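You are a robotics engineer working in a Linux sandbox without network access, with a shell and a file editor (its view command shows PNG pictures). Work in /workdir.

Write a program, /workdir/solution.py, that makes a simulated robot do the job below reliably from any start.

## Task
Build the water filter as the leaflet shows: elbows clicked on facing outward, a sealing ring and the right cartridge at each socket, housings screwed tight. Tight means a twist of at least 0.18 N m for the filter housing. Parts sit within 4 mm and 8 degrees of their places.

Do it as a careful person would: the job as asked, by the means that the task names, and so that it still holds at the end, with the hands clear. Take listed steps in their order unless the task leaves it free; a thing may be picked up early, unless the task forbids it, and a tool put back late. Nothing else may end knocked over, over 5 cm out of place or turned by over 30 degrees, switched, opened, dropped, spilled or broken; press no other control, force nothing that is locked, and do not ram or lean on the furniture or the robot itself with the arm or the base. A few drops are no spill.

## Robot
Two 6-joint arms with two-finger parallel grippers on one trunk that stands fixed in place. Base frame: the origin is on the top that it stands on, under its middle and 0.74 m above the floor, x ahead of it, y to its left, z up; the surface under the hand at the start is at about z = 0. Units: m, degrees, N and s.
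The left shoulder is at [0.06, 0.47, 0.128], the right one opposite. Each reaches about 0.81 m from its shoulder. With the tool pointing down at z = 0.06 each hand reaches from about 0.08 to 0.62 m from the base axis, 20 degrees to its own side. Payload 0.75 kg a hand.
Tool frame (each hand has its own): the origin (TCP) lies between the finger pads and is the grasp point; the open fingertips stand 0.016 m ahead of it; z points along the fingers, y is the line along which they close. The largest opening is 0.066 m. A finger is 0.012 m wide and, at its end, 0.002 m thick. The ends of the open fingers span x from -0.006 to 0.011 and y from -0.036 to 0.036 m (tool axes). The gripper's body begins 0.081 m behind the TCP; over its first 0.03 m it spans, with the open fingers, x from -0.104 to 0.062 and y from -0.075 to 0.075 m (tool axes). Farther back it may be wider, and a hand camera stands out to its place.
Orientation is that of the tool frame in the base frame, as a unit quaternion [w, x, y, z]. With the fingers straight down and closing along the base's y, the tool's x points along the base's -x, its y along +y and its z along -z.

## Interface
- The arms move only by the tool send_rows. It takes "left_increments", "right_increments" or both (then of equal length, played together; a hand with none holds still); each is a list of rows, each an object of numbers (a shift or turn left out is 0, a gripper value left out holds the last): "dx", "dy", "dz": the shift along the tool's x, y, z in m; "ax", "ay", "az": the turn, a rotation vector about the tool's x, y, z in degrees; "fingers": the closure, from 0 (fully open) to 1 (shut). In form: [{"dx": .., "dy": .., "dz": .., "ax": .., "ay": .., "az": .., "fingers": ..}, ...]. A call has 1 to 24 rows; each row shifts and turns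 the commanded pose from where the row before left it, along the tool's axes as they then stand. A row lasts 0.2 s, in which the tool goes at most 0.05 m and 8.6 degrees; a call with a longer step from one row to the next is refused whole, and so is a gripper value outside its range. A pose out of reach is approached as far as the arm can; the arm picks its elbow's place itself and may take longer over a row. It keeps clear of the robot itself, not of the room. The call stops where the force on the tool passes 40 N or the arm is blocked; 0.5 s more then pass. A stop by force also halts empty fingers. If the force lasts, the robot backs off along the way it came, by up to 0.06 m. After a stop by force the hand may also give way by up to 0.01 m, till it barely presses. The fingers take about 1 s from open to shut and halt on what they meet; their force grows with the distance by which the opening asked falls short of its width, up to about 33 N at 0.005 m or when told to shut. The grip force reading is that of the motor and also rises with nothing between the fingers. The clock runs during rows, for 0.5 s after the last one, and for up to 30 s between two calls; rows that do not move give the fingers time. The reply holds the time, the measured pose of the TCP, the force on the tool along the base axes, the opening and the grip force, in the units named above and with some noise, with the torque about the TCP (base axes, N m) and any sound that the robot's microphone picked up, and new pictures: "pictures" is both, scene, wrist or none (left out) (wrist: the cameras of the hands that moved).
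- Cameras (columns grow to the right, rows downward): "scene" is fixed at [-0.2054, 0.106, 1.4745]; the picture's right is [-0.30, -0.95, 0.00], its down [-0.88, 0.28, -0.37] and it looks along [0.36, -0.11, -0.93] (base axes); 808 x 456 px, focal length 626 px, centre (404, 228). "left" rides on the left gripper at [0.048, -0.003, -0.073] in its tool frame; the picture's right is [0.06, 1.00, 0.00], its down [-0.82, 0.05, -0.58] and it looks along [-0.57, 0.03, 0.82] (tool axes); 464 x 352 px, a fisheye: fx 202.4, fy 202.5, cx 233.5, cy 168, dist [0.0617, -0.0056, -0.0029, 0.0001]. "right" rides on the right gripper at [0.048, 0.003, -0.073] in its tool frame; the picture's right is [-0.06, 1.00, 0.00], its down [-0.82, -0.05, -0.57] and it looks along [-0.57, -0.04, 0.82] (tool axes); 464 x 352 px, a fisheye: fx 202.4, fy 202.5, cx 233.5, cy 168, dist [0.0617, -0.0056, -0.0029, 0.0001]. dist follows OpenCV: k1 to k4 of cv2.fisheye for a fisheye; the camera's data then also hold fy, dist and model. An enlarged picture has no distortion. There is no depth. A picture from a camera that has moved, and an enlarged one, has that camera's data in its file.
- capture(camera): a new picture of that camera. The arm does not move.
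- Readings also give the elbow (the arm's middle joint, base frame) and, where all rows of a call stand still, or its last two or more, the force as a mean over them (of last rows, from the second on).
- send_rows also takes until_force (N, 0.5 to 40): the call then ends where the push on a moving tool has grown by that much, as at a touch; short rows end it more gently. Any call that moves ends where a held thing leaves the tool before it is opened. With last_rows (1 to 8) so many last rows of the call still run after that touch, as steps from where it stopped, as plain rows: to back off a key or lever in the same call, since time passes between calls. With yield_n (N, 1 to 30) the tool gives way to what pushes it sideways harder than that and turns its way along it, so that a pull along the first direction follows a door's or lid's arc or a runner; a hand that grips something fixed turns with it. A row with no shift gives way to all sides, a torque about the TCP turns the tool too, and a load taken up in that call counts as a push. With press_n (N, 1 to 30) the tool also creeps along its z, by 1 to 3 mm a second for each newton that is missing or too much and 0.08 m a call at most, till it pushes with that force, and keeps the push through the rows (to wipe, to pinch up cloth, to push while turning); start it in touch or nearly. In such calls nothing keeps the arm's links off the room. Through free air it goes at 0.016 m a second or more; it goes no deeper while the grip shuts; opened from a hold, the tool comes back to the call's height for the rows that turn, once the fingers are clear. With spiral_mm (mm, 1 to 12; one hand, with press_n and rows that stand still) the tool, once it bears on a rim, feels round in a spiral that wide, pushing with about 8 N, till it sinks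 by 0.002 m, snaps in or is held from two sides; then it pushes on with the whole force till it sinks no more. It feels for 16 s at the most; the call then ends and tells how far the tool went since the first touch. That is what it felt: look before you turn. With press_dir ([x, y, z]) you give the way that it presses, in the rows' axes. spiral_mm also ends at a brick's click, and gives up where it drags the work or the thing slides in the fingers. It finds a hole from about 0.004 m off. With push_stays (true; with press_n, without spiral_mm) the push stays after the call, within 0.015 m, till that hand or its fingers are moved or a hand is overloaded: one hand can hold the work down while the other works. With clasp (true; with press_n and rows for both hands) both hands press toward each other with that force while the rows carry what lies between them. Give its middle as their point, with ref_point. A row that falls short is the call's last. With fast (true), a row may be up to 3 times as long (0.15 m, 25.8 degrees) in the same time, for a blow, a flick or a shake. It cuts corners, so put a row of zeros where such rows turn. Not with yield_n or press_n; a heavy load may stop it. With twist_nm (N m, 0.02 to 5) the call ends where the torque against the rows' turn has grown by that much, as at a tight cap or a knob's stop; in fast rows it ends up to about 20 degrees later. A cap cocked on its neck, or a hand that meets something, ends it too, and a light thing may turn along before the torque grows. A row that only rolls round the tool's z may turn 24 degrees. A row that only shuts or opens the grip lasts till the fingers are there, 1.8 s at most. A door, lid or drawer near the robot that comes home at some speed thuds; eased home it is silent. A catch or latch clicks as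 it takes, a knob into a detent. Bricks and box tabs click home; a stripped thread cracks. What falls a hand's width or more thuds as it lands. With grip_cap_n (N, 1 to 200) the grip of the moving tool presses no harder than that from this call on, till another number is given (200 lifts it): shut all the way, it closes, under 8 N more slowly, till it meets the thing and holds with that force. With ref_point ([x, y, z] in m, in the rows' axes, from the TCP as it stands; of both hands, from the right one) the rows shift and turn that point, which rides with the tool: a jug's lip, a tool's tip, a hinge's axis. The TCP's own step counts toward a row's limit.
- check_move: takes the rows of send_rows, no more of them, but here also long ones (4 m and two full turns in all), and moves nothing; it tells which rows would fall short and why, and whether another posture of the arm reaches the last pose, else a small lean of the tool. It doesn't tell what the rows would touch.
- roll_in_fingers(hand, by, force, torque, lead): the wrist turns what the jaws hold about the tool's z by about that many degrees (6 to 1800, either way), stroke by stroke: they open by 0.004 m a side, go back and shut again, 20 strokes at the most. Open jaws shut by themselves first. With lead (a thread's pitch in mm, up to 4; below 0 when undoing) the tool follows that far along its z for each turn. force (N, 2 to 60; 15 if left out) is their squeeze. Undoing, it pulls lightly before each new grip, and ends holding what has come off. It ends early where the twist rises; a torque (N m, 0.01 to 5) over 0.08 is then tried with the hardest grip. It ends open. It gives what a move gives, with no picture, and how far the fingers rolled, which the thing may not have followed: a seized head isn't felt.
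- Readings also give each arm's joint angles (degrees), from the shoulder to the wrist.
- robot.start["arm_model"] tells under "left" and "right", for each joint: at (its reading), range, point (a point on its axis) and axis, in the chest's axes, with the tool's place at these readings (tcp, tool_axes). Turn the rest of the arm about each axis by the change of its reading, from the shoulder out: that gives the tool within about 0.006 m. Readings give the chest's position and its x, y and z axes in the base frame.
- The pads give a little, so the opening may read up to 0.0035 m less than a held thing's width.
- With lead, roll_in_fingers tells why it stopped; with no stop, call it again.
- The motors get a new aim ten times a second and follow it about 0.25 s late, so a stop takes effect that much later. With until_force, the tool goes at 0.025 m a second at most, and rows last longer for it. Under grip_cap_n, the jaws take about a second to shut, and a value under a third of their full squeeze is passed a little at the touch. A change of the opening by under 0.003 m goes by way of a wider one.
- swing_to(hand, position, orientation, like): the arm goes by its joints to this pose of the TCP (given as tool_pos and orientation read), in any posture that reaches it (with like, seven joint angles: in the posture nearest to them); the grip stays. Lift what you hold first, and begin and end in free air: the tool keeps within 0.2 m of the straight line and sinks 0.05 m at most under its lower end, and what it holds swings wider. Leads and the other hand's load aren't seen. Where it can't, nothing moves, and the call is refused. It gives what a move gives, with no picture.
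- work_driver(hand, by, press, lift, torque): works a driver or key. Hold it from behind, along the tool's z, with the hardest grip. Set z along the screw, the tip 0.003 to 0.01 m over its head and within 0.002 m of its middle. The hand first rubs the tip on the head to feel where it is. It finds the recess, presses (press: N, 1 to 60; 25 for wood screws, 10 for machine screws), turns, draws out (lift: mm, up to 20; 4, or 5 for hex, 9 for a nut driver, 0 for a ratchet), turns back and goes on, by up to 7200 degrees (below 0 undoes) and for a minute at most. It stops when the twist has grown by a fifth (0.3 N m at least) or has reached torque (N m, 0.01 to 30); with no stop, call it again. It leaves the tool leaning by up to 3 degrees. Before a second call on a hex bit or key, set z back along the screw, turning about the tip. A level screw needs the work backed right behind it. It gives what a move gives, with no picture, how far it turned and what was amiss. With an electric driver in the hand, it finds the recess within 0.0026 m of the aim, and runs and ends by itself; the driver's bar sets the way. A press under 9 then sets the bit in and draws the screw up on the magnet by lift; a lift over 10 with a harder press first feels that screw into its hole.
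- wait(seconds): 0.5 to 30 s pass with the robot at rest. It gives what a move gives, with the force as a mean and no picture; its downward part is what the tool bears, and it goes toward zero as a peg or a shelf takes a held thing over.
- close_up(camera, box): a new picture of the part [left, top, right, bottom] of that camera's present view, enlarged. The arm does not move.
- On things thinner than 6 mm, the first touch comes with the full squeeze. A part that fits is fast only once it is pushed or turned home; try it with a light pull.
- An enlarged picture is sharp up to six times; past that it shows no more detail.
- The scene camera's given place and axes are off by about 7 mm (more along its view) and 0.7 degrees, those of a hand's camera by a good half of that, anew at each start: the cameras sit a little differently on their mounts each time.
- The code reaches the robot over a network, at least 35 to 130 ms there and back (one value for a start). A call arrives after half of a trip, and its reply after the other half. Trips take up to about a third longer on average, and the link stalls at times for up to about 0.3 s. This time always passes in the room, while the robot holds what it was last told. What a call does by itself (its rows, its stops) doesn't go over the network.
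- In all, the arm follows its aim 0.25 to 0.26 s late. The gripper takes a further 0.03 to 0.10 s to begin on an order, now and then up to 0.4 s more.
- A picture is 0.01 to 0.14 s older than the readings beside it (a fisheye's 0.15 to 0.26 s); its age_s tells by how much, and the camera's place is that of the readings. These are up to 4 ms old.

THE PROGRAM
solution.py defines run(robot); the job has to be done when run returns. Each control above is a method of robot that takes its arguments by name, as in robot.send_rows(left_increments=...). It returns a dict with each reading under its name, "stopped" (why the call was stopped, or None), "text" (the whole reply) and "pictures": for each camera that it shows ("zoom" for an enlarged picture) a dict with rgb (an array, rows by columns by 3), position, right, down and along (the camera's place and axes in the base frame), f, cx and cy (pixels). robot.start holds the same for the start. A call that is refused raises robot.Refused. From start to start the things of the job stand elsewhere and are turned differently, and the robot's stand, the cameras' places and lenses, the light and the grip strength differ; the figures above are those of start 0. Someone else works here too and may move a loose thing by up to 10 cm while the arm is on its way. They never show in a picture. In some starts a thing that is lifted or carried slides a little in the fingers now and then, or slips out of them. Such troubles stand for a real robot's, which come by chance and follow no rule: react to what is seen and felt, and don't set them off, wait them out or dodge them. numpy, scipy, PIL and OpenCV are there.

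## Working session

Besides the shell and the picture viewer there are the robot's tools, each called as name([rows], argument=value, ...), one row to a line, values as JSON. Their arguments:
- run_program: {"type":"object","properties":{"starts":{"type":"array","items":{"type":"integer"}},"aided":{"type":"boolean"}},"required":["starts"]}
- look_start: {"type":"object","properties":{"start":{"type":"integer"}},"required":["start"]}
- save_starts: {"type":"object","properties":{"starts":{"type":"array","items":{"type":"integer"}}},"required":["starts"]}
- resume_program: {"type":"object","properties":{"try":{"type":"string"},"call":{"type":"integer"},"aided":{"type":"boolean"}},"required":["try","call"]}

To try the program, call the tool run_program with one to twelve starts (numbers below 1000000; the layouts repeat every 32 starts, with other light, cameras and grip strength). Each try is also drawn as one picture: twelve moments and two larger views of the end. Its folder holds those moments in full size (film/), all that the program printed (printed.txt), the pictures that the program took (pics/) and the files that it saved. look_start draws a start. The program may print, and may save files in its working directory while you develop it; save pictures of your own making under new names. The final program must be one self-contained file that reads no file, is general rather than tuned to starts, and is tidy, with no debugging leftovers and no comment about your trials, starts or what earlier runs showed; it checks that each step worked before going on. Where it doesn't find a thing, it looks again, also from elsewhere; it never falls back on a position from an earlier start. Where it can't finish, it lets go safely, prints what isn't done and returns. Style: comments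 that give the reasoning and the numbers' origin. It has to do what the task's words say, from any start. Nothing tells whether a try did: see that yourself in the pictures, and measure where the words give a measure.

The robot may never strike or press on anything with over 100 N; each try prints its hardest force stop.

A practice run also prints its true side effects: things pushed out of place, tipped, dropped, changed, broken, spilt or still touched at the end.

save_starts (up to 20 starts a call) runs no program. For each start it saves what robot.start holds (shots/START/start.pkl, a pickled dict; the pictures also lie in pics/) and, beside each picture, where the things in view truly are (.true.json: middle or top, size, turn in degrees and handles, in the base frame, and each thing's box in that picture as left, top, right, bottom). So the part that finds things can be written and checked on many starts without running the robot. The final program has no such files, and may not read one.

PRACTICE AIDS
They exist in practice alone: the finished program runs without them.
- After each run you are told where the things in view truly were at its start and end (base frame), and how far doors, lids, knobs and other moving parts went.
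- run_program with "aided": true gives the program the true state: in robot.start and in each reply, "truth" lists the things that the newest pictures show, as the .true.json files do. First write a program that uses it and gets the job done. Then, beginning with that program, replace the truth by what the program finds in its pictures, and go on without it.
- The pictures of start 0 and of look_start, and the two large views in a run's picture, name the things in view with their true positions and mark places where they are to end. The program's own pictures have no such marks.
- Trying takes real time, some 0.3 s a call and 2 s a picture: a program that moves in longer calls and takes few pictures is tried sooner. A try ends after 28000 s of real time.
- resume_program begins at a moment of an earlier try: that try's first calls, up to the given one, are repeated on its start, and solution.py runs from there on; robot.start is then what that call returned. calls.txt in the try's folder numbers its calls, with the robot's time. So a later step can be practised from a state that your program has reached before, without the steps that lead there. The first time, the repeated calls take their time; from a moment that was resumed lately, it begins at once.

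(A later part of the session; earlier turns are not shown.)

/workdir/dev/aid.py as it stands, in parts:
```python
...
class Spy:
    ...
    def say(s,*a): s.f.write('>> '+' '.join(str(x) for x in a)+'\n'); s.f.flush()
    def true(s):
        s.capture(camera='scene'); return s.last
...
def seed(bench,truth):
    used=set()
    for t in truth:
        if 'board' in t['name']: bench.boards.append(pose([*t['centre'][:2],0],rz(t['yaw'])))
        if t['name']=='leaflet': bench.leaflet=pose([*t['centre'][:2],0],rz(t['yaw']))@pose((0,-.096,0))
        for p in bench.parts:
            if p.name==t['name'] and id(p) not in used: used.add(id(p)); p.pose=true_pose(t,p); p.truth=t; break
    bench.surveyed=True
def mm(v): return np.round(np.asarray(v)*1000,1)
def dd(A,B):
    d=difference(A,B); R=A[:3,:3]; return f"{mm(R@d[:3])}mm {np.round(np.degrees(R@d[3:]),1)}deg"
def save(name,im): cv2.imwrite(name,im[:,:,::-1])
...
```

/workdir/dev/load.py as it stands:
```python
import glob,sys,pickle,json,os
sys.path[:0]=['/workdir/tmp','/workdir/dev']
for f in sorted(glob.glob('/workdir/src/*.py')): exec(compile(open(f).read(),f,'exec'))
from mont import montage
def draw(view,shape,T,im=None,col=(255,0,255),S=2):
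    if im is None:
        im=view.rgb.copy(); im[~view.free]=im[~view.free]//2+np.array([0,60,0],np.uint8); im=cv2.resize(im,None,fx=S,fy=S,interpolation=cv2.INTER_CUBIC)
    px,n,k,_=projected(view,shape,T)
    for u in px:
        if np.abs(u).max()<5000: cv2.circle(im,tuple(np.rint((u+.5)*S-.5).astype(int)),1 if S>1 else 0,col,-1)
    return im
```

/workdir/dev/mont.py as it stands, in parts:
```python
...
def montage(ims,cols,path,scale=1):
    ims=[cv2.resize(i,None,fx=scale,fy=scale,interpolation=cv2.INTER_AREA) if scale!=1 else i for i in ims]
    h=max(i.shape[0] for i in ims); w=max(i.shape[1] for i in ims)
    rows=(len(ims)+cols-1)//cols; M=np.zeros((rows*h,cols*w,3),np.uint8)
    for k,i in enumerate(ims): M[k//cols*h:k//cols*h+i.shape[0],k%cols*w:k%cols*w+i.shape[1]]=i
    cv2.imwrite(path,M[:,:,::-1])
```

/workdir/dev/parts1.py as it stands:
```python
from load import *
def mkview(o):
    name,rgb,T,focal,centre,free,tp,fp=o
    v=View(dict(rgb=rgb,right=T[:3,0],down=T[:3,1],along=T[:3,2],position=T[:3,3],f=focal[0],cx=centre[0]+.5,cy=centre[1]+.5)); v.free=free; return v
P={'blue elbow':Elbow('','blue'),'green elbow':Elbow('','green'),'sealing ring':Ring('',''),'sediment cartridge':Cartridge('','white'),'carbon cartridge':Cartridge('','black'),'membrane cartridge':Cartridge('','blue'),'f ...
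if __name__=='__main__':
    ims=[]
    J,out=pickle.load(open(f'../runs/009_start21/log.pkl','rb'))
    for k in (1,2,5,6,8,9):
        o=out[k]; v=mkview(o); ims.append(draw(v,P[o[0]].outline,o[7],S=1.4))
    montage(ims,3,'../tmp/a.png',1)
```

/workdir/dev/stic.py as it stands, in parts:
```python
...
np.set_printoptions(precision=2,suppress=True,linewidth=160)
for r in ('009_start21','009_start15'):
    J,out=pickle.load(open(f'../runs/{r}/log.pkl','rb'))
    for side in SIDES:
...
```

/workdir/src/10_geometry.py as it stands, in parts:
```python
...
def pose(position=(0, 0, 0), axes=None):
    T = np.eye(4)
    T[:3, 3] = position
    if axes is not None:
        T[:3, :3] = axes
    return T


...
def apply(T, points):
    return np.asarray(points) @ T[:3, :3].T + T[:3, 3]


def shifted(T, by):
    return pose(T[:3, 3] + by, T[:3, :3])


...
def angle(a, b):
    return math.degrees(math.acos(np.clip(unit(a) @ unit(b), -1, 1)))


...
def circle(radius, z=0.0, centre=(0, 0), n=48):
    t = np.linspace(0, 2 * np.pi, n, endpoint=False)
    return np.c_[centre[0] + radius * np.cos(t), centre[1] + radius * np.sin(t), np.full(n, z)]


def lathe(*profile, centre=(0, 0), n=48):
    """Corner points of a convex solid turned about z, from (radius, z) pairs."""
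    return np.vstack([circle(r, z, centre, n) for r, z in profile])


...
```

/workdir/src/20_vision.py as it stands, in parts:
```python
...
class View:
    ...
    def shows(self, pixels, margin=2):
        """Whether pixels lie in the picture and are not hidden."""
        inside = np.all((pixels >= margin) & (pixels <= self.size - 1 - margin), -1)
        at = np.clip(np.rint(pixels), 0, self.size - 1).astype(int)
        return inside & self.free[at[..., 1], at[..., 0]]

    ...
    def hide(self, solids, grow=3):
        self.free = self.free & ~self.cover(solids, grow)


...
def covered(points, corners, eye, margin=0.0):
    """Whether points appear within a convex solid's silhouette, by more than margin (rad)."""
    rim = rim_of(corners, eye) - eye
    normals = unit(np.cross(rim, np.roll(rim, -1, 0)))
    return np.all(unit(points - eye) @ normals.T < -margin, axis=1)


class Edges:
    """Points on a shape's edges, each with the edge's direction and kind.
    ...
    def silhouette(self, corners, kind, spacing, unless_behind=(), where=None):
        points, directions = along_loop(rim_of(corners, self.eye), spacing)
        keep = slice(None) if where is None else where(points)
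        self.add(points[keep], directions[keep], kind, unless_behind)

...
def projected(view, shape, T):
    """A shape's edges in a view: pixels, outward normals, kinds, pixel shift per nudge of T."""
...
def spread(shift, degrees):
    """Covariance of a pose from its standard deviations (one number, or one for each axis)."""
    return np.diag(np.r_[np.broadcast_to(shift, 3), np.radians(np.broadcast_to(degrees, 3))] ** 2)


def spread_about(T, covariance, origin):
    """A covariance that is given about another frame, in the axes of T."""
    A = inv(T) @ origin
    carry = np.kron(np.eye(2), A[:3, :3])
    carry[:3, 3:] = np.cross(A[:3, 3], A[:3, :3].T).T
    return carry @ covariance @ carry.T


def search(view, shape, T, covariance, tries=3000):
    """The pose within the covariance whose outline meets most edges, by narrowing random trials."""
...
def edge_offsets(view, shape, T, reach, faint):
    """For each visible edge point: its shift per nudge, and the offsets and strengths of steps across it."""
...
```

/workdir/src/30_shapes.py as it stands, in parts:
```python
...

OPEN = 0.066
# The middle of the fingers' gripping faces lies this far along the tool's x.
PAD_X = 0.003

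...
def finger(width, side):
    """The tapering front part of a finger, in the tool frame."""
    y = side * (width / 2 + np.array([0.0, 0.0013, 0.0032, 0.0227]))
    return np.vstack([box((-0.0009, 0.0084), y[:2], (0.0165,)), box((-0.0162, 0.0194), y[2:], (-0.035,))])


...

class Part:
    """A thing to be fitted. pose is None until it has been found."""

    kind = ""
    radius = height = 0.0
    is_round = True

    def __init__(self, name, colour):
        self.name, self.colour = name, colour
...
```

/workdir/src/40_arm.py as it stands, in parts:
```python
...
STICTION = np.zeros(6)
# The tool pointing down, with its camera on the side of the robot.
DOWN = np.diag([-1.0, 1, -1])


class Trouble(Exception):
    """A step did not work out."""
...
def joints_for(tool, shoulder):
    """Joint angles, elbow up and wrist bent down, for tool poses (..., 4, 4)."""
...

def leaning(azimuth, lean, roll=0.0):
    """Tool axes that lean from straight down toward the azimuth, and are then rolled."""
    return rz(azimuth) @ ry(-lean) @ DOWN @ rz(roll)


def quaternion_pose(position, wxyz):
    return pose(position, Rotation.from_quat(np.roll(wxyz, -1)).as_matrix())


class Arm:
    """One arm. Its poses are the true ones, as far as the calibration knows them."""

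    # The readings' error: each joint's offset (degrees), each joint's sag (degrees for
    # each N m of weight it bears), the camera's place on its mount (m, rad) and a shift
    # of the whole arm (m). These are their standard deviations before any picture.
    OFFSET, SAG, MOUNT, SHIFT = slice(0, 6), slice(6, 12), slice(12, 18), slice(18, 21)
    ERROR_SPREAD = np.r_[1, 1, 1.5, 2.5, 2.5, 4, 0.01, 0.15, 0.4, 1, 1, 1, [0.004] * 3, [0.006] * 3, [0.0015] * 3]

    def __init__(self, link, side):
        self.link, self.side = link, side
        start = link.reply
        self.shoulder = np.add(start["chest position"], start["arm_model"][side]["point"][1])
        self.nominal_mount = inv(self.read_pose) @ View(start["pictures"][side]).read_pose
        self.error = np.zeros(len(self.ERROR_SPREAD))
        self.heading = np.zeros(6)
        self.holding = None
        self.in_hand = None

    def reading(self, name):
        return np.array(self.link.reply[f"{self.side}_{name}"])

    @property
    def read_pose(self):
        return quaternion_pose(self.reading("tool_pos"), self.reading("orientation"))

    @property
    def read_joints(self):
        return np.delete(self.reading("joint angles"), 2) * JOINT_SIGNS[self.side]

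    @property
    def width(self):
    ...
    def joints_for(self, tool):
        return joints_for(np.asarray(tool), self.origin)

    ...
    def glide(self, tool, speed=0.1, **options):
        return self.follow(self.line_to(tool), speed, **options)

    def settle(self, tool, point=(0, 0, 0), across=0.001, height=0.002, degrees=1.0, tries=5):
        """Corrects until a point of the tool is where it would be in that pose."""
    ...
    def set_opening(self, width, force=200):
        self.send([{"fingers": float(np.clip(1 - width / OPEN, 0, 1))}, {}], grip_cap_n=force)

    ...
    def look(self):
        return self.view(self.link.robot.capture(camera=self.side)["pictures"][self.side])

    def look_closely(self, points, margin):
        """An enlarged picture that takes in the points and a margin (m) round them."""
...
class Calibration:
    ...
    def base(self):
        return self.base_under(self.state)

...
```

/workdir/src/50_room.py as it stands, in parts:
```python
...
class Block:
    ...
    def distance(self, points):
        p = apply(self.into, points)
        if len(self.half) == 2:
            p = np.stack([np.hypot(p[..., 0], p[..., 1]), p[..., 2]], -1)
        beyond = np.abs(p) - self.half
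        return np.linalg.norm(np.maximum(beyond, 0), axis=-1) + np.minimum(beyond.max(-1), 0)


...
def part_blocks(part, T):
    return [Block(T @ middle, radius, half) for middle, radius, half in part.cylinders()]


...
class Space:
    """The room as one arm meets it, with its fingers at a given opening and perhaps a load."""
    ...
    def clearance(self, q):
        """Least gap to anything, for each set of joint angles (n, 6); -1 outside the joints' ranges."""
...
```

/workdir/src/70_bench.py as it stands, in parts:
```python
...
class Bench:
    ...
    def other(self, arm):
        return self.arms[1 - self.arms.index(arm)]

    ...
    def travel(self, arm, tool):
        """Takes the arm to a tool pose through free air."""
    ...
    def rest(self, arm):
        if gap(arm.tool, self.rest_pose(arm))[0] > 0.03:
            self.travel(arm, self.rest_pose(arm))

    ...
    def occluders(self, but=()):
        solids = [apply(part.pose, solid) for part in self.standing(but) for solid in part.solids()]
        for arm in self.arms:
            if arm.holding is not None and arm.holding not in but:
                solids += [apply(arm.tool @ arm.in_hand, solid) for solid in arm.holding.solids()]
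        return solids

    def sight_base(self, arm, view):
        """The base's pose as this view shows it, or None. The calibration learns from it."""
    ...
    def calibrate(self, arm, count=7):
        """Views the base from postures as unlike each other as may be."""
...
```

View /workdir/tmp/a.png

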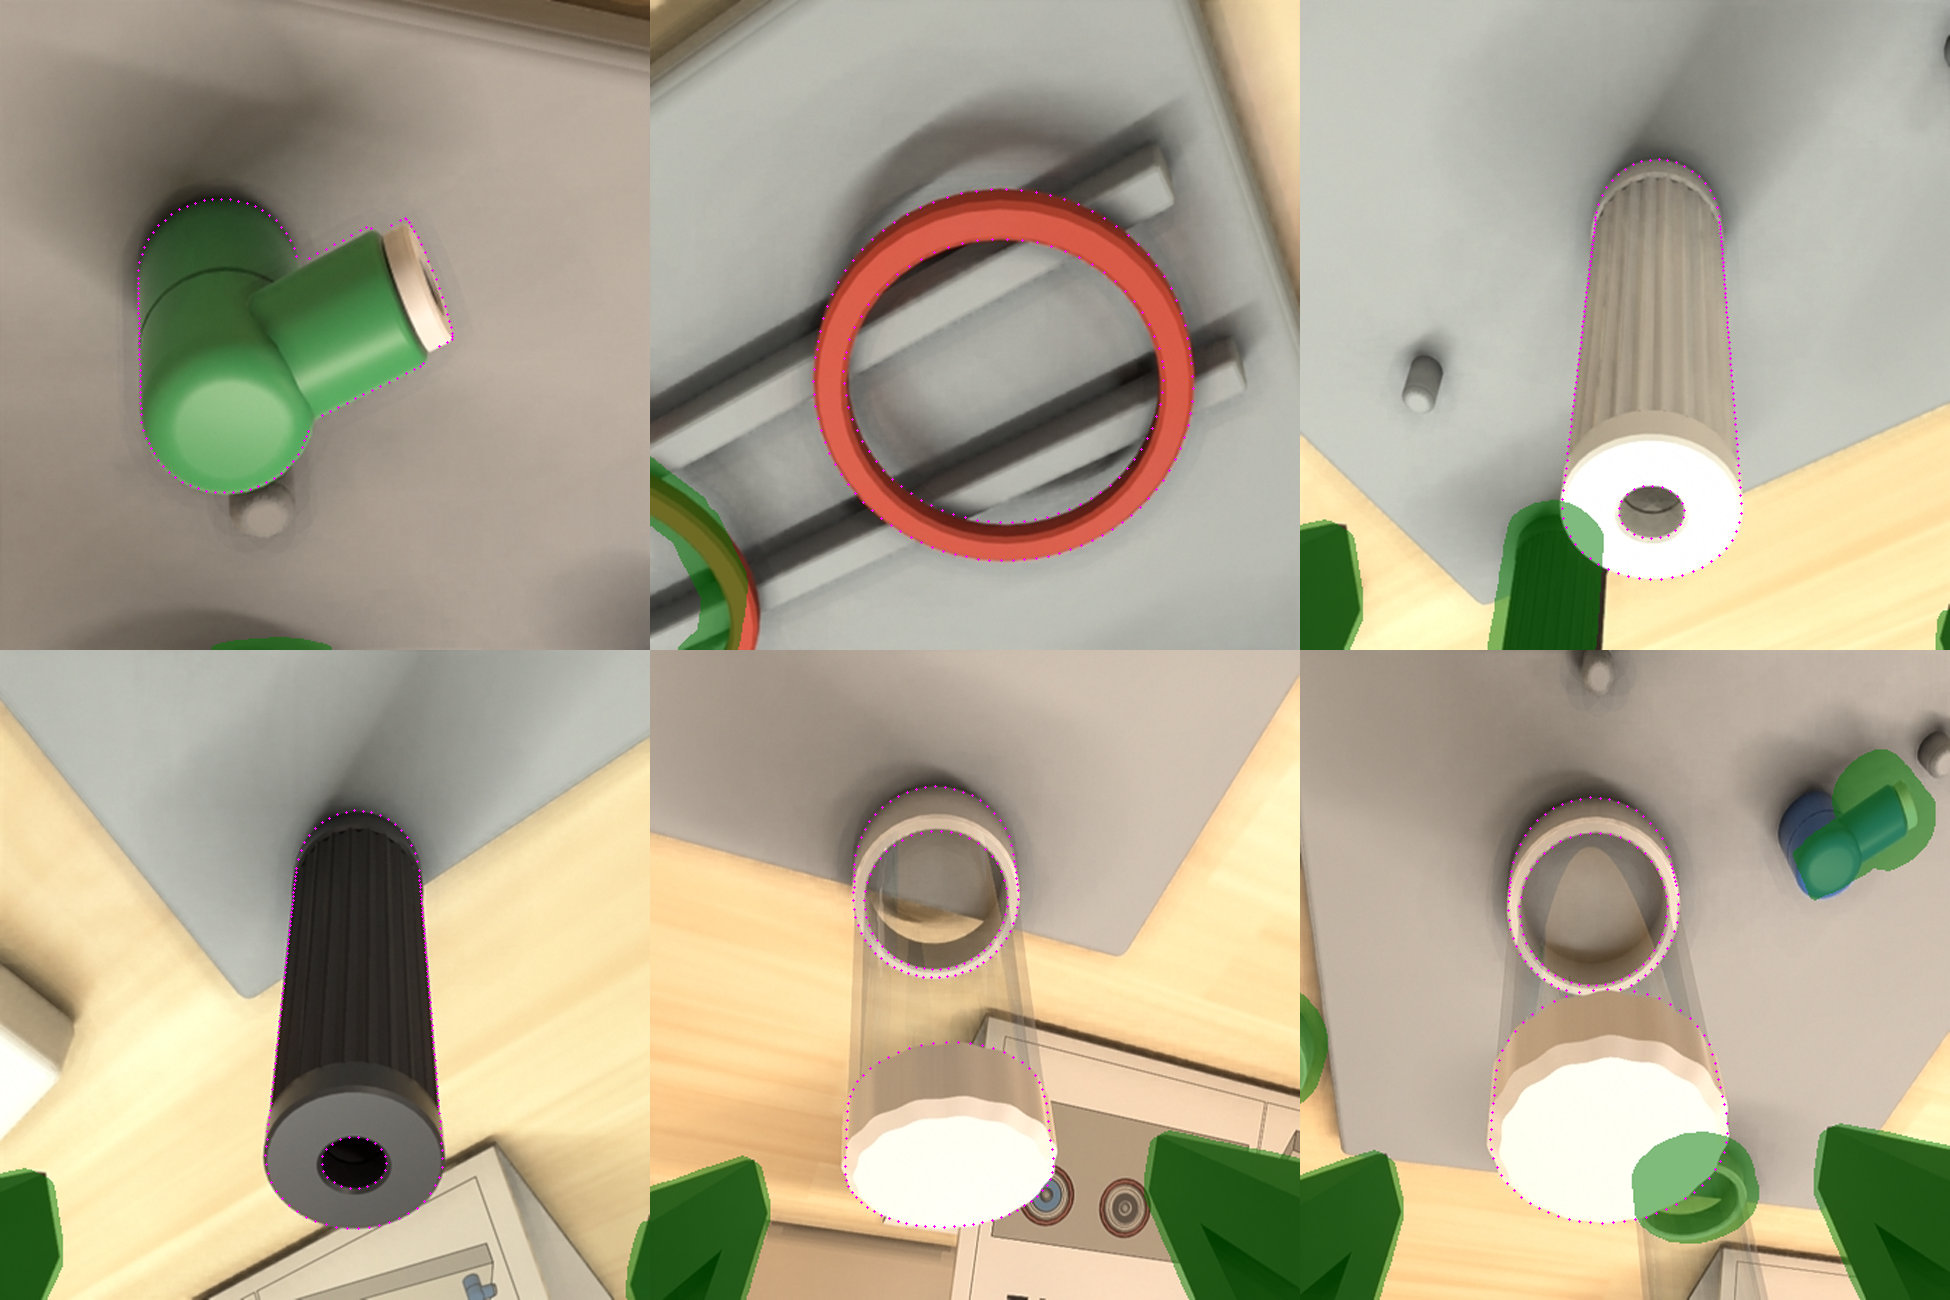

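```bash
cd /workdir/dev && cat > parts2.py <<'E'
from parts1 import *
OUT=[]
for r in ('009_start21','009_start15'): OUT+=pickle.load(open(f'../runs/{r}/log.pkl','rb'))[1]
def gfit(mk,G,keys,items,iters=6,h=.0002):
    V=[[v,T,T.copy(),c] for v,T,c in items]
    for it in range(iters):
        H=np.zeros((len(keys),)*2); b=np.zeros(len(keys)); tot=[];sup=[]
        for e in V:
            v,T,T0,c=e; f=fit([v],mk(G,c),T,spread(.01,(1.5,1.5,5)),T0,reaches=(5,4,3)); e[1]=T=f.pose; sup.append(round(f.support,2))
            px,n,kinds,shift=projected(v,mk(G,c),T)
            seen=v.shows(px)&v.shows(px+2*n)&v.shows(px-2*n)
            J,off,found=edge_offsets(v,mk(G,c),T,4,.04); px=px[seen]; n=n[seen]
            D=[]
            for k in keys:
                G2=dict(G); G2[k]+=h; p2,n2,_,_=projected(v,mk(G2,c),T)
                j=np.linalg.norm(px[:,None]-p2[None],axis=2).argmin(1); d=((p2[j]-px)*(n+n2[j])/2).sum(1); D.append(np.clip(d,-1.8,1.8)/h)
            D=np.array(D).T; w=found/(1+(off/1.5)**2)**2; tot.append(np.average(off**2,weights=w))
            A=np.linalg.inv((J.T*w)@J+np.linalg.inv(spread(.01,(1.5,1.5,5)))); Dp=D-J@A@(J.T*w)@D
            H+=(Dp.T*w)@Dp; b+=(Dp.T*w)@off
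        d=np.linalg.solve(H+np.eye(len(keys))/.001**2,b)
        for k,x in zip(keys,d): G[k]+=x
    print(round(np.sqrt(np.mean(tot)),2),{k:round(G[k]*1000,2) for k in keys},sup)
    return V
def items(word): return [(mkview(o),o[7],P[o[0]].colour) for o in OUT if word in o[0]]
def truths(word): return [o[6] for o in OUT if word in o[0]]
def ring(G,c):
    def f(eye):
        e=Edges(eye); r,b,k,H=G['r'],G['b'],G['k'],.005
        e.silhouette(lathe((r-k,0),(r,k),(r,H-k),(r-k,H)),RED_INSIDE,.002)
        cs=[circle(*p) for p in ((b+k,0),(b,k),(b,H-k),(b+k,H))]
        for i,near in enumerate(cs): e.silhouette(near,-RED_INSIDE,.002,where=lambda p:np.all([covered(p,far,eye) for j,far in enumerate(cs) if j!=i],0))
        return e
    return f
def cart(G,c):
    def f(eye):
        e=Edges(eye); kind={"blue":BLUE_INSIDE,"black":DARK_INSIDE,"white":ANY}[c]; r,k=G['r'],G['k']
        lo=lathe((r-k,0),(r,k),(r,G['e'])); hi=lathe((r,.105-G['e']),(r,.105-k),(r-k,.105)); body=lathe((G['rb'],G['e']),(G['rb'],.105-G['e']))
        e.silhouette(hi,kind,.002,[body]); e.silhouette(lo,kind,.002,[body,hi]); e.silhouette(body,kind,.002,[lo,hi])
        e.silhouette(circle(G['b'],.105,n=24),DARK_INSIDE,.0015); return e
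    return f
def hous(G,c):
    def f(eye):
        e=Edges(eye); k=G['k']; col=lathe((G['r'],0),(G['r'],G['ct'])); cap=lathe((G['rc'],G['cf']),(G['rc'],.125-k),(G['rc']-k,.125))
        e.silhouette(cap,ANY,.003); e.silhouette(col,ANY,.003,[cap]); e.silhouette(circle(G['b'],G['ct']),ANY,.003,[cap]); return e
    return f
def elb(G,c):
    def f(eye):
        e=Edges(eye); kind=BLUE_INSIDE if c=='blue' else GREEN_INSIDE; r=.0095; H=G['H']; k=G['k']
        body=lathe((r-.0007,0),(r,.001),*[(r-k+k*np.cos(t),H-k+k*np.sin(t)) for t in np.linspace(0,np.pi/2,5)])
        S=pose((0,0,G['sz']),ry(90)); arm=apply(S,lathe((G['sr'],0),(G['sr'],G['se']-.0007),(G['sr']-.0007,G['se']))); col=apply(S,lathe((G['cr'],G['se']),(G['cr'],G['ce'])))
        fr=[col] if eye[0]>G['se'] else []
        e.silhouette(body,kind,.001,[arm]+fr); e.silhouette(arm,kind,.001,[body]+fr); e.silhouette(col,ANY,.001,[body,arm]); return e
    return f
ims=[]
for word,mk,G,keys in (('ring',ring,dict(r=.0285,b=.0245,k=.001),['b','k']),('cartridge',cart,dict(r=.0155,k=.0005,e=.006,rb=.015,b=.0058),['r','rb','b','e']),('housing',hous,dict(r=.028,ct=.016,rc=.0277,cf=.105,k=.002,b=.0243),['r','ct','rc','cf','k','b']),('green',elb,dict(H=.031,k=.0035,sz=.022,sr=.0075,se=.0215,cr=.0065,ce=.0245),['H','k','sz','sr','se','cr','ce'])):
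    it=items(word)
    if word=='green':
        for o in OUT:
            if 'blue' in o[0]:
                v=mkview(o); T=o[6]@pose((.015,0,0),rz(180)); it.append((v,search(v,elb(G,'blue'),T,spread(.005,(1,1,3))),'blue'))
    V=gfit(mk,G,keys,it,10)
    print([dd(t,e[1]) for t,e in zip(truths(word),V)])
    ims+=[draw(e[0],mk(G,e[3]),e[1],S=1) for e in V[-2:]]
montage(ims,4,'../tmp/a.png',1)
E
python parts2.py
```

```text
0.41 {'b': np.float64(23.53), 'k': np.float64(0.96)} [np.float64(0.99), np.float64(0.99), np.float64(0.99), np.float64(0.99), np.float64(0.99), np.float64(0.99)]Traceback (most recent call last):
  File "/workdir/dev/parts2.py", line 62, in <module>
    print([dd(t,e[1]) for t,e in zip(truths(word),V)])
           ^^
NameError: name 'dd' is not defined. Did you mean: 'id'?
```

```bash
cd /workdir/dev && sed -i 's/^from load import \*/from aid import */' parts1.py && sed -i 's/round(G\[k\]\*1000,2)/round(float(G[k])*1000,2)/; s/sup.append(round(f.support,2))/sup.append(round(float(f.support),2))/' parts2.py && python parts2.py
```

```text
0.41 {'b': 23.53, 'k': 0.96} [0.99, 0.99, 0.99, 0.99, 0.99, 0.99]
['[ 3.9  0.7 -0.2]mm [-0.4  0.   0.8]deg', '[ 4.7  1.3 -0.2]mm [-0.5 -0.1 -0.7]deg', '[4.4 1.2 0.3]mm [-0.5 -0.  -1.6]deg', '[ 7.9 -2.1 -0.4]mm [-0.3 -0.3 -1.5]deg', '[ 7.3 -1.7 -0.1]mm [-0.4 -0.3 -1.3]deg', '[ 7.1 -1.6  0.7]mm [-0.4 -0.3 -1.6]deg']
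0.3 {'r': 15.6, 'rb': 15.17, 'b': 5.53, 'e': 3.7} [0.99, 0.97, 0.98, 0.98, 0.99, 0.98]
['[3.  1.6 4.2]mm [-0.9 -1.2  0.9]deg', '[3.3 1.7 3.3]mm [-0.7 -0.8 -0.7]deg', '[3.5 0.4 1.8]mm [-0.4 -0.9  1.8]deg', '[ 6.3 -2.1  4.1]mm [-1.  -1.4 -1.5]deg', '[ 5.  -2.4  3.5]mm [-1.  -0.9  0.6]deg', '[ 8.4 -3.3  1.9]mm [-0.2 -1.3 -3.2]deg']
0.4 {'r': 27.76, 'ct': 14.15, 'rc': 27.4, 'cf': 106.55, 'k': 2.9, 'b': 23.75} [0.98, 0.99, 0.95, 0.98, 0.96, 0.95]
['[ 1.6 -4.5  0.6]mm [ 0.2 -0.8 -0.4]deg', '[ 2.2 -3.2  0.3]mm [ 0.1 -0.9 -1.8]deg', '[-0.2 -4.1  1. ]mm [-0.1 -0.8  1.8]deg', '[ 2.3 -7.2  3. ]mm [-0.1 -0.4 -0.6]deg', '[-0.5 -8.1  3.6]mm [-0.2 -0.4 -1.6]deg', '[-2.5 -5.9  4.4]mm [-0.3 -0.7 -0.6]deg']
0.39 {'H': 31.79, 'k': 4.61, 'sz': 22.75, 'sr': 7.17, 'se': 21.34, 'cr': 6.3, 'ce': 24.15} [0.93, 0.99, 0.96, 0.95]
['[ 1.9 -2.4 -3.9]mm [-0.6  1.2  0.3]deg', '[ 2.3 -4.7 -1.2]mm [-1.7 -0.  -0.9]deg']
```

```bash
cd /workdir && python - <<'E'
s=open('src/30_shapes.py').read()
i=s.index('class Part:')
s=s[:i]+'''def leaning(azimuth, lean, roll=0.0):
    """Tool axes that lean from straight down toward the azimuth, and are then rolled.

    Without roll the fingers close level, and the camera is on the side away from the azimuth."""
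    return rz(azimuth) @ ry(-lean) @ np.diag([-1.0, 1, -1]) @ rz(roll)


def grip(point, azimuth, lean, reach):
    """The tool's pose in a part's frame, with the fingertips reaching that far past the point."""
    axes = leaning(azimuth, lean)
    return pose(point - axes @ [PAD_X, 0, TIP - reach], axes)


SPINS = np.array([pose(axes=rz(degrees)) for degrees in range(0, 360, 15)])


class Part:
    """A thing to be fitted. pose is None until it has been found."""

    kind = ""
    radius = height = 0.0
    opening = OPEN
    # The turns that leave it looking the same: about its axis, and end over end.
    spins, is_reversible = SPINS, False

    def __init__(self, name, colour):
        self.name, self.colour = name, colour
        self.pose = None
        self.fitted = False

    @property
    def middle(self):
        return apply(self.pose, [0, 0, self.height / 2])

    @property
    def tilt(self):
        return angle(self.pose[:3, 2], Z)

    def likenesses(self, T):
        """The poses that look the same as T."""
        ends = [T, T @ pose((0, 0, self.height), rx(180))] if self.is_reversible else [T]
        return np.vstack([end @ self.spins for end in ends])

    def solids(self):
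        """Convex pieces that hide what is behind them."""
        return [lathe((self.radius, 0), (self.radius, self.height))]

    def cylinders(self):
        """(pose of the middle, radius, half length) of the pieces to keep clear of."""
        return [(pose((0, 0, self.height / 2)), self.radius, self.height / 2)]

    def skin(self):
        """Points on the surface, to test it against other things."""
        return np.vstack([apply(T, circle(r, z, n=10)) for T, r, half in self.cylinders()
                          for z in np.linspace(-half, half, 2 + int(half / 0.012))])

    def width_along(self, direction):
        return np.ptp(np.vstack(self.solids()) @ direction)


class Elbow(Part):
    """Its spout points along x."""

    kind = "elbow"
    radius, height, opening = 0.0095, 0.0315, 0.05
    spins = SPINS[:1]
    SPOUT = pose((0, 0, 0.0225), ry(90))
    SPOUT_RADIUS, SPOUT_END, COLLET_RADIUS, COLLET_END = 0.0072, 0.0213, 0.0063, 0.0242
    BODY = lathe((0.0088, 0), (radius, 0.001), (radius, 0.027), (0.0091, 0.0287), (0.0082, 0.0302), (0.0067, 0.0312),
                 (0.005, height))
    ARM = apply(SPOUT, lathe((SPOUT_RADIUS, 0), (SPOUT_RADIUS, SPOUT_END - 0.0007), (0.0065, SPOUT_END)))
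    COLLET = apply(SPOUT, lathe((COLLET_RADIUS, SPOUT_END), (COLLET_RADIUS, COLLET_END)))

    def solids(self):
        return [self.BODY, self.ARM, self.COLLET]

    def cylinders(self):
        half = self.COLLET_END / 2
        return super().cylinders() + [(self.SPOUT @ pose((0, 0, half)), self.SPOUT_RADIUS, half)]

    def grips(self):
        """Across the body, askew by no more than the fingers clear the spout; or from spout to back."""
        leans = range(-180, 180, 10)
        middle = self.SPOUT[:3, 3] + X * (self.COLLET_END - self.radius) / 2
        return ([grip((0, 0, 0.021), side + askew, lean, 0.007)
                 for side in (0, 180) for askew in (-12, 0, 12) for lean in leans]
                + [grip(middle, side, lean, 0.006) for side in (90, -90) for lean in leans])

    def outline(self, eye):
        edges = Edges(eye)
        kind = BLUE_INSIDE if self.colour == "blue" else GREEN_INSIDE
        collet_in_front = [self.COLLET] if eye[0] > self.SPOUT_END else []
        edges.silhouette(self.BODY, kind, 0.001, [self.ARM] + collet_in_front)
        edges.silhouette(self.ARM, kind, 0.001, [self.BODY] + collet_in_front)
        edges.silhouette(self.COLLET, ANY, 0.001, [self.BODY, self.ARM])
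        return edges


class Ring(Part):
    kind = "ring"
    radius, height, is_reversible = 0.0285, 0.005, True
    BORE, BEVEL = 0.0235, 0.001
    OUTSIDE = lathe((radius - BEVEL, 0), (radius, BEVEL), (radius, height - BEVEL), (radius - BEVEL, height))
    INSIDE = circle(BORE + BEVEL), circle(BORE, BEVEL), circle(BORE, height - BEVEL), circle(BORE + BEVEL, height)

    def solids(self):
        outer, inner = circle(self.radius, n=24), circle(self.BORE, n=24)
        pieces = [np.vstack([outer[[k - 2, k - 1, k]], inner[[k - 2, k]]]) for k in range(0, 24, 2)]
        return [np.vstack([piece, piece + self.height * Z]) for piece in pieces]

    def grips(self):
        return [grip((0, 0, self.height / 2), 0, lean, 0.005) for lean in range(-30, 41, 10)]

    def outline(self, eye):
        edges = Edges(eye)
        edges.silhouette(self.OUTSIDE, RED_INSIDE, 0.002)
        # The hole is what shows through all of the inner edges.
        for edge in self.INSIDE:
            others = [other for other in self.INSIDE if other is not edge]
            edges.silhouette(edge, -RED_INSIDE, 0.002, where=lambda p: np.all([covered(p, o, eye) for o in others], 0))
        return edges


class Cartridge(Part):
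    kind = "cartridge"
    radius, height, opening, is_reversible = 0.0156, 0.105, 0.055, True
    BORE, END = 0.0055, 0.005
    PLEATS = lathe((0.0152, END), (0.0152, height - END))
    ENDS = lathe((0.015, 0), (radius, 0.0006), (radius, END)), lathe((radius, 0.1), (radius, 0.1044), (0.015, height))

    def grips(self):
        return [grip((0, 0, self.height - 0.018), 0, lean, 0.011) for lean in range(-90, 91, 10)]

    def outline(self, eye):
        edges = Edges(eye)
        kind = {"blue": BLUE_INSIDE, "black": DARK_INSIDE, "white": ANY}[self.colour]
        pieces = [self.PLEATS, *self.ENDS]
        for piece in pieces:
            edges.silhouette(piece, kind, 0.002, [other for other in pieces if other is not piece])
        for z, outward in ((0, -1), (self.height, 1)):
            if outward * (eye[2] - z) > 0.02:
                edges.silhouette(circle(self.BORE, z, n=24), DARK_INSIDE, 0.0015)
        return edges


class Housing(Part):
    """A clear tube between an open collar at the foot and a closed cap on top."""

    kind = "housing"
    radius, height = 0.0278, 0.125
    BORE, COLLAR_TOP, CAP_FOOT, CAP_RADIUS = 0.0238, 0.014, 0.1066, 0.0274
    COLLAR = lathe((radius, 0), (radius, COLLAR_TOP))
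    CAP = lathe((CAP_RADIUS, CAP_FOOT), (CAP_RADIUS, height - 0.003), (CAP_RADIUS - 0.003, height))

    def solids(self):
        return [self.COLLAR, self.CAP]

    def grips(self):
        return [grip((0, 0, 0.11), 0, lean, 0.012) for lean in range(-90, 91, 10)]

    def outline(self, eye):
        edges = Edges(eye)
        cap_is_nearer = eye[2] > self.height / 2
        edges.silhouette(self.CAP, ANY, 0.003, [] if cap_is_nearer else [self.COLLAR])
        edges.silhouette(self.COLLAR, ANY, 0.003, [self.CAP] if cap_is_nearer else [])
        if eye[2] > self.COLLAR_TOP + 0.01:
            edges.silhouette(circle(self.BORE, self.COLLAR_TOP), ANY, 0.003, [self.CAP])
        elif eye[2] < -0.01:
            edges.silhouette(circle(self.BORE, 0), ANY, 0.003)
        return edges
'''
s=s.replace('''OPEN = 0.066
# The middle of the fingers' gripping faces lies this far along the tool's x.
PAD_X = 0.003''','''OPEN = 0.066
# The middle of the fingers' gripping faces lies this far along the tool's x, their tips along its z.
PAD_X, TIP = 0.003, 0.0165''').replace("y[:2], (0.0165,))","y[:2], (TIP,))")
open('src/30_shapes.py','w').write(s)
s=open('src/40_arm.py').read()
i=s.index('def leaning'); j=s.index('def quaternion_pose')
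s=s[:i]+s[j:]
s=s.replace('''# The tool pointing down, with its camera on the side of the robot.
DOWN = np.diag([-1.0, 1, -1])
''','')
open('src/40_arm.py','w').write(s)
E
cat >> dev/aid.py <<'E'
def checkpoint(R,obj,b,name=''):
    r=b.link.robot; b.link.robot=None; rep=b.link.reply; b.link.reply={k:v for k,v in rep.items() if k!='pictures'}
    pickle.dump(obj,open(f'ck_{R.n}.pkl','wb')); b.link.robot=r; b.link.reply=rep; R.say('checkpoint',R.n,name)
def restore(R,path,n):
    obj=pickle.load(open(f'/workdir/runs/{path}/ck_{n}.pkl','rb')); b=getattr(obj,'bench',obj); b.link.robot=R; b.link.reply={**b.link.reply,**R.start}; R.n=n; return obj
E
head -20 runs/009_start21/calls.txt | cut -c1-200; head -20 runs/009_start21/spy.txt | cut -c1-250; tail -3 runs/009_start21/calls.txt | cut -c1-200;  grep '^#' runs/009_start21/spy.txt | tail -2 | cut -c1-200
```

```text
1 2.5 s send_rows
2 5.7 s send_rows
3 5.8 s capture
4 6.4 s capture
5 7.1 s capture
6 10.8 s send_rows
7 10.9 s capture
8 17.0 s send_rows
9 17.1 s capture
10 21.1 s send_rows
11 21.3 s capture
12 24.0 s send_rows
13 24.2 s capture
14 27.4 s send_rows
15 27.5 s capture
16 30.9 s send_rows
17 31.0 s capture
18 35.0 s send_rows
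19 35.2 s capture
20 37.3 s send_rows
#1 t=2.5 send_rows {'left_increments': 9} [0.2601, 0.4101, 0.2989] F[1.4, -0.7, 2.3] M[0.05, 0.07, 0.03] w=0.0659 
#2 t=5.7 send_rows {'right_increments': 13} [0.2597, -0.413, 0.2995] F[1.5, 1.6, 1.9] M[-0.07, 0.05, -0.02] w=0.0661 
#3 t=5.7 capture {'camera': 'left'}  F M w= taken
#4 t=5.7 capture {'camera': 'left'}  F M w= taken
#5 t=5.7 capture {'camera': 'left'}  F M w= taken
#6 t=10.8 send_rows {'left_increments': 13} [0.2394, 0.0476, 0.3088] F[-2.4, 4.3, -3.5] M[-0.1, -0.04, 0.01] w=0.0659 
#7 t=10.8 capture {'camera': 'left'}  F M w= taken
#8 t=17.0 send_rows {'left_increments': 23} [0.2137, 0.0108, 0.26] F[0.5, -0.6, 1.0] M[0.03, 0.04, 0.04] w=0.0659 
#9 t=17.0 capture {'camera': 'left'}  F M w= taken
#10 t=21.1 send_rows {'left_increments': 16} [0.2108, 0.1425, 0.2154] F[0.8, -2.5, 1.9] M[0.02, 0.07, 0.0] w=0.0659 
#11 t=21.1 capture {'camera': 'left'}  F M w= taken
#12 t=24.0 send_rows {'left_increments': 10} [0.2138, 0.0532, 0.2593] F[-0.1, 3.4, -3.3] M[-0.1, 0.01, 0.0] w=0.0659 
#13 t=24.0 capture {'camera': 'left'}  F M w= taken
#14 t=27.4 send_rows {'left_increments': 11} [0.3249, 0.1462, 0.2231] F[2.1, -3.0, 0.5] M[0.03, -0.07, -0.03] w=0.0659 
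#15 t=27.4 capture {'camera': 'left'}  F M w= taken
#16 t=30.9 send_rows {'left_increments': 13} [0.2891, 0.0368, 0.2747] F[-2.7, 4.8, -2.3] M[-0.07, -0.03, -0.03] w=0.0659 
#17 t=30.9 capture {'camera': 'left'}  F M w= taken
#18 t=35.0 send_rows {'left_increments': 16} [0.3024, 0.1481, 0.2259] F[2.5, -2.9, 0.7] M[0.06, 0.01, -0.01] w=0.0659 
#19 t=35.0 capture {'camera': 'left'}  F M w= taken
#20 t=37.3 send_rows {'left_increments': 7} [0.3322, 0.0747, 0.265] F[-3.6, 3.1, -2.4] M[-0.1, -0.03, 0.04] w=0.0659 
87 132.0 s send_rows
88 133.1 s send_rows
89 133.2 s close_up
#88 t=133.1 send_rows {'right_increments': 2} [0.4129, -0.5027, 0.1808] F[-1.2, -0.5, 0.3] M[0.04, 0.01, 0.0] w=0.0661 
#89 t=133.1 close_up {'camera': 'right', 'box': [184, 12, 302, 169]}  F M w= 
```

```bash
cd /workdir && cat > src/80_handle.py <<'E'
# ---------------------------------------------------------------------------
# Choosing grips, picking up and putting down.
# ---------------------------------------------------------------------------

# The hand comes to a part, and leaves it, along the fingers from this far back.
STAND_OFF = 0.055


def backed(tool, by):
    return tool @ pose((0, 0, -by))


def usable_grips(part):
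    """The part's grips that keep the body of the hand off it."""
    blocks = part_blocks(part, np.eye(4))
    return np.array([T for T in part.grips()
                     if all((block.distance(apply(T, HAND_BALLS[:, :3])) > HAND_BALLS[:, 3]).all() for block in blocks)])


class Handling:
    def __init__(self, bench):
        self.bench = bench

    def merits(self, arm, part, rests, grips, lift):
        """How well each grip (columns) suits the part at each resting pose (rows); -inf where it won't do.

        The hand must get there and away with open fingers, and be able to rise by lift."""
        tools = (rests[:, None] @ grips).reshape(-1, 4, 4)
        space = Space(arm, self.bench.blocks(arm, [part], other_arm=False), part.opening)
        lean, slant = np.degrees(np.arccos(-tools[:, 2, 2])), np.degrees(np.arcsin(tools[:, 2, 1]))
        # The tool's x points up where the camera is above the hand; below it, it sees more of the work.
        merit = -(lean / 50) ** 2 - (slant / 15) ** 2 - np.clip(tools[:, 2, 0], 0, 1)
        alive = np.flatnonzero((lean < 85) & (np.abs(slant) < 25))
        worst, home = np.full(len(tools), np.inf), arm.joints_for(tools)
        for back, up in ((0, 0), (0, lift), (STAND_OFF, 0), (0.02, 0), (0, lift / 2)):
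            q = arm.joints_for(pose((0, 0, up)) @ backed(tools[alive], back))
            gaps = np.where(np.abs(q - home[alive]).max(1) < 60, space.clearance(q), -1)
            slack = np.minimum(q - LOWEST, HIGHEST - q).min(1)
            worst[alive] = np.minimum(worst[alive], np.minimum(gaps / 0.012, 1) + np.minimum(slack / 15, 1))
            alive = alive[gaps > 0.0002]
        result = np.full(len(tools), -np.inf)
        result[alive] = merit[alive] + worst[alive]
        return result.reshape(len(rests), len(grips))

    def best_transfer(self, part, goal, lift):
        """(merit, arm, tool pose) of the best single move of the part to the goal."""
        grips, rests, options = usable_grips(part), part.likenesses(part.pose), []
        for arm in self.bench.arms:
            taking = self.merits(arm, part, rests, grips, 0.04)
            total = taking + self.merits(arm, part, goal @ part.spins, grips, lift).max(0)
            r, g = np.unravel_index(total.argmax(), total.shape)
            options.append((total[r, g], arm, rests[r], grips[g]))
        return max(options, key=lambda option: option[0])

    def see(self, arm, part, shift):
        """Fits a resting part anew in an enlarged picture; whether it was found within about shift."""
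        view = arm.look_closely(apply(part.pose, part.skin()), 0.006 + 2 * shift)
        view.hide(self.bench.occluders([part]))
        loose = spread(shift, (1.5, 1.5, 4))
        for start in (part.pose, None):
            start = search(view, part.outline, part.pose, loose) if start is None else start
            found = fit([view], part.outline, start, loose, part.pose)
            if found.support > 0.8:
                break
        self.last = view, found
        if found.support < 0.7:
            return False
        part.pose = found.pose
        return True

    def see_held(self, arm, view=None):
        """Fits the held part's pose in the hand; whether it was found."""
        part, view = arm.holding, arm.look() if view is None else view
        expected = arm.tool @ arm.in_hand
        # The fingers fix it across their faces, but it may slide along them and swing about their axis.
        loose = spread_about(expected, spread((0.004, 0.001, 0.004), (1.5, 6, 2)), arm.tool)
        fits = [fit([view], part.outline, start, loose, expected)
                for start in (expected, search(view, part.outline, expected, loose))]
        found = max(fits, key=lambda each: each.support)
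        self.last = view, found
        if found.support < 0.7:
            return False
        arm.in_hand = inv(arm.tool) @ found.pose
        return True

    def pick(self, arm, part, grip_pose):
        bench = self.bench
        bench.rest(bench.other(arm))
        arm.set_opening(part.opening)
        bench.travel(arm, backed(part.pose @ grip_pose, STAND_OFF))
        if not self.see(arm, part, 0.005):
            raise Trouble(f"the {part.name} is not where it was")
        arm.glide(backed(part.pose @ grip_pose, 0.025))
        arm.settle(backed(part.pose @ grip_pose, 0.025), across=0.0015)
        if not self.see(arm, part, 0.002):
            raise Trouble(f"the {part.name} is not where it was")
        tool = part.pose @ grip_pose
        arm.glide(tool, 0.05)
        arm.settle(tool, across=0.0012, height=0.0015, tries=3)
        before = arm.tool
        arm.set_opening(0)
        in_hand = inv(before) @ part.pose
        arm.holding, arm.in_hand = part, shifted(in_hand, -Y * apply(in_hand, grip_pose[:3, 3])[1])
        arm.glide(shifted(tool, 0.04 * Z), 0.06)
        return self.see_held(arm)

    def let_go(self, arm):
        part = arm.holding
        part.pose = arm.tool @ arm.in_hand
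        arm.set_opening(part.opening)
        arm.holding = arm.in_hand = None
        arm.glide(backed(arm.tool, STAND_OFF), 0.08)

    def best_tool(self, arm, goal, lift):
        """The best tool pose that puts the held part at the goal."""
        rests = goal @ arm.holding.spins
        merits = self.merits(arm, arm.holding, rests, inv(arm.in_hand)[None], lift)[:, 0]
        if merits.max() == -np.inf:
            raise Trouble("the part sits badly in the hand")
        return rests[merits.argmax()]
E
cat >> dev/aid.py <<'E'
def shot(H,part,name,extra=None):
    v,f=H.last; im=draw(v,part.outline,f.pose,S=1.5)
    if extra is not None: im=draw(v,base_outline,extra,im,(0,255,255),S=1.5)
    save(name+'.png',im); return f"sup {f.support:.2f} n {f.count}"
def setup(R):
    b=Bench(R)
    for a in b.arms: b.rest(a)
    for a in b.arms:
        n=b.calibrate(a); b.rest(a); R.say(a.side,n,np.round(a.error[:12],2),mm(a.error[12:]),b.calibration.state[:3])
    seed(b,R.true()); H=Handling(b); checkpoint(R,H,b,'calibrated'); return H
def tr(R,name): return [(t['centre'],t['yaw'],t['tilt'],t['foot_top_z']) for t in R.true() if t['name']==name]
E
cat > solution.py <<'E'
import sys; sys.path.insert(0,'/workdir/dev')
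from aid import *
@guard
def run(R):
    H=setup(R); b=H.bench
    part=b.elbows[0]; seat=pose((*STEMS[0],SLAB[2]),rz(180))
    for part,seat in ((b.elbows[0],pose((*STEMS[0],SLAB[2]),rz(180))),(b.elbows[1],pose((*STEMS[1],SLAB[2])))):
        t=time.time(); m,a,rest,g=H.best_transfer(part,b.base@seat,.035); R.say(part.name,m,a.side,time.time()-t,np.round(g,3))
        if m>-np.inf: break
    part.pose=rest
    ok=H.pick(a,part,g); R.say('picked',ok,a.width,shot(H,part,'held'),dd(inv(g),a.in_hand))
    goal=H.best_tool(a,b.base@seat,.035)
    b.travel(a,shifted(goal,.05*Z)@inv(a.in_hand)); v=a.look(); B=b.sight_base(a,v); R.say('base',dd(b.base,B)); H.see_held(a,v); R.say(shot(H,part,'hover',B),dd(inv(g),a.in_hand))
    L=[]
    for up in (.05,.03):
        T=shifted(B@seat,up*Z)@inv(a.in_hand); a.glide(T); R.say(a.settle(T),dd(T,a.tool))
        v=a.look(); B=b.sight_base(a,v); R.say('base',dd(b.base,B))
        z=a.look_closely(apply(B@seat,[[0,0,0],[0,0,up]]),.02); H.see_held(a,z); R.say(shot(H,part,f'z{up}',B),dd(inv(g),a.in_hand)); L.append((z,B))
    pickle.dump(L,open('log.pkl','wb'))
    H.cur=a,part,seat,B
    checkpoint(R,H,b,'hover')
E
```

```text
(no output)
```

run_program(starts=[21,3], aided=true)

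```text
start 21: the program ran to its end; ended at 99 s after 64 calls; force stops 0; side effects: wf inlet is still touched; picture: runs/010_start21/film.png
truly, at the start (base frame, m): filter base middle [0.286, 0.008, 0.027], turned 6.0 degrees; sealing ring middle [0.248, 0.348, 0.023], turned 88.0 degrees; sediment cartridge middle [0.354, 0.262, 0.065], turned 88.0 degrees; sealing ring middle [0.244, 0.266, 0.023], turned 88.0 degrees; carbon cartridge middle [0.425, 0.179, 0.065], turned 113.0 degrees; sealing ring middle [0.241, 0.184, 0.023], turned 88.0 degrees; membrane cartridge middle [0.358, 0.384, 0.065], turned 161.0 degrees; filter housing middle [0.476, -0.299, 0.075], turned -88.0 degrees; filter housing middle [0.354, -0.379, 0.075], turned 94.0 degrees; filter housing middle [0.445, -0.504, 0.063], turned -98.0 degrees; blue elbow middle [0.313, -0.313, 0.028], turned -41.0 degrees; green elbow middle [0.271, -0.398, 0.028], turned 133.0 degrees; ribbed board middle [0.314, 0.264, 0.014], turned -92.0 degrees; leaflet middle [0.622, -0.043, 0.133], turned -89.0 degrees; peg board middle [0.366, -0.348, 0.012], turned -87.0 degrees
truly, at the end (base frame, m): filter base middle [0.286, 0.008, 0.027], turned 6.0 degrees; sealing ring middle [0.248, 0.348, 0.023], turned 88.0 degrees; sediment cartridge middle [0.354, 0.262, 0.065], turned 88.0 degrees; sealing ring middle [0.244, 0.266, 0.023], turned 88.0 degrees; carbon cartridge middle [0.425, 0.179, 0.065], turned 113.0 degrees; sealing ring middle [0.241, 0.184, 0.023], turned 88.0 degrees; membrane cartridge middle [0.358, 0.384, 0.065], turned 161.0 degrees; filter housing middle [0.476, -0.299, 0.075], turned -88.0 degrees; filter housing middle [0.354, -0.379, 0.075],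 turned 94.0 degrees; filter housing middle [0.445, -0.504, 0.063], turned -98.0 degrees; blue elbow middle [0.174, -0.052, 0.075], turned 6.0 degrees; green elbow middle [0.271, -0.398, 0.028], turned 133.0 degrees; ribbed board middle [0.314, 0.264, 0.014], turned -92.0 degrees; peg board middle [0.366, -0.348, 0.012], turned -87.0 degrees; folded t-shirt middle [0.325, 0.7, 0.03], turned -89.0 degrees; folded t-shirt middle [0.333, 0.703, 0.01], turned -91.0 degrees

start 3: the program ran to its end; ended at 93 s after 61 calls; force stops 0; side effects: wf inlet is still touched; picture: runs/010_start3/film.png
truly, at the start (base frame, m): filter base middle [0.231, -0.063, 0.027], turned 4.0 degrees; sealing ring middle [0.277, 0.385, 0.023], turned 79.0 degrees; sediment cartridge middle [0.37, 0.283, 0.065], turned 79.0 degrees; sealing ring middle [0.262, 0.304, 0.023], turned 79.0 degrees; carbon cartridge middle [0.319, 0.092, 0.053], turned 163.0 degrees; sealing ring middle [0.246, 0.224, 0.023], turned 79.0 degrees; membrane cartridge middle [0.341, 0.397, 0.065], turned -117.0 degrees; filter housing middle [0.428, -0.32, 0.075], turned 79.0 degrees; filter housing middle [0.307, -0.342, 0.075], turned -164.0 degrees; filter housing middle [0.449, -0.43, 0.075], turned 98.0 degrees; blue elbow middle [0.199, -0.285, 0.016], turned -17.0 degrees; green elbow middle [0.245, -0.351, 0.028], turned 97.0 degrees; ribbed board middle [0.33, 0.291, 0.014], turned -101.0 degrees; leaflet middle [0.62, -0.011, 0.133], turned -87.0 degrees; peg board middle [0.356, -0.337, 0.012], turned -90.0 degrees
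truly, at the end (base frame, m): filter base middle [0.231, -0.063, 0.027], turned 4.0 degrees; sealing ring middle [0.277, 0.385, 0.023], turned 79.0 degrees; sediment cartridge middle [0.37, 0.283, 0.065], turned 79.0 degrees; sealing ring middle [0.262, 0.304, 0.023], turned 79.0 degrees; carbon cartridge middle [0.319, 0.092, 0.053], turned 163.0 degrees; sealing ring middle [0.246, 0.224, 0.023], turned 79.0 degrees; membrane cartridge middle [0.341, 0.397, 0.065], turned -117.0 degrees; filter housing middle [0.428, -0.32, 0.075], turned 79.0 degrees; filter housing middle [0.307, -0.342, 0.075], turned -164.0 degrees; filter housing middle [0.449, -0.43, 0.075], turned 98.0 degrees; blue elbow middle [0.12, -0.116, 0.077], turned 14.0 degrees; green elbow middle [0.245, -0.351, 0.028], turned 97.0 degrees; ribbed board middle [0.33, 0.291, 0.014], turned -101.0 degrees; peg board middle [0.356, -0.337, 0.012], turned -90.0 degrees; folded t-shirt middle [0.326, 0.7, 0.03], turned -89.0 degrees; red t-shirt middle [0.114, 0.692, 0.02], its own corners (two of the hem, then the upper outer ends) [[0.07, 0.713, 0.001], [0.102, 0.709, 0.002], [0.052, 0.722, 0.003], [0.145, 0.638, 0.001]], the middle of its top edge [0.122, 0.761, 0.002], 28% lying open
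```

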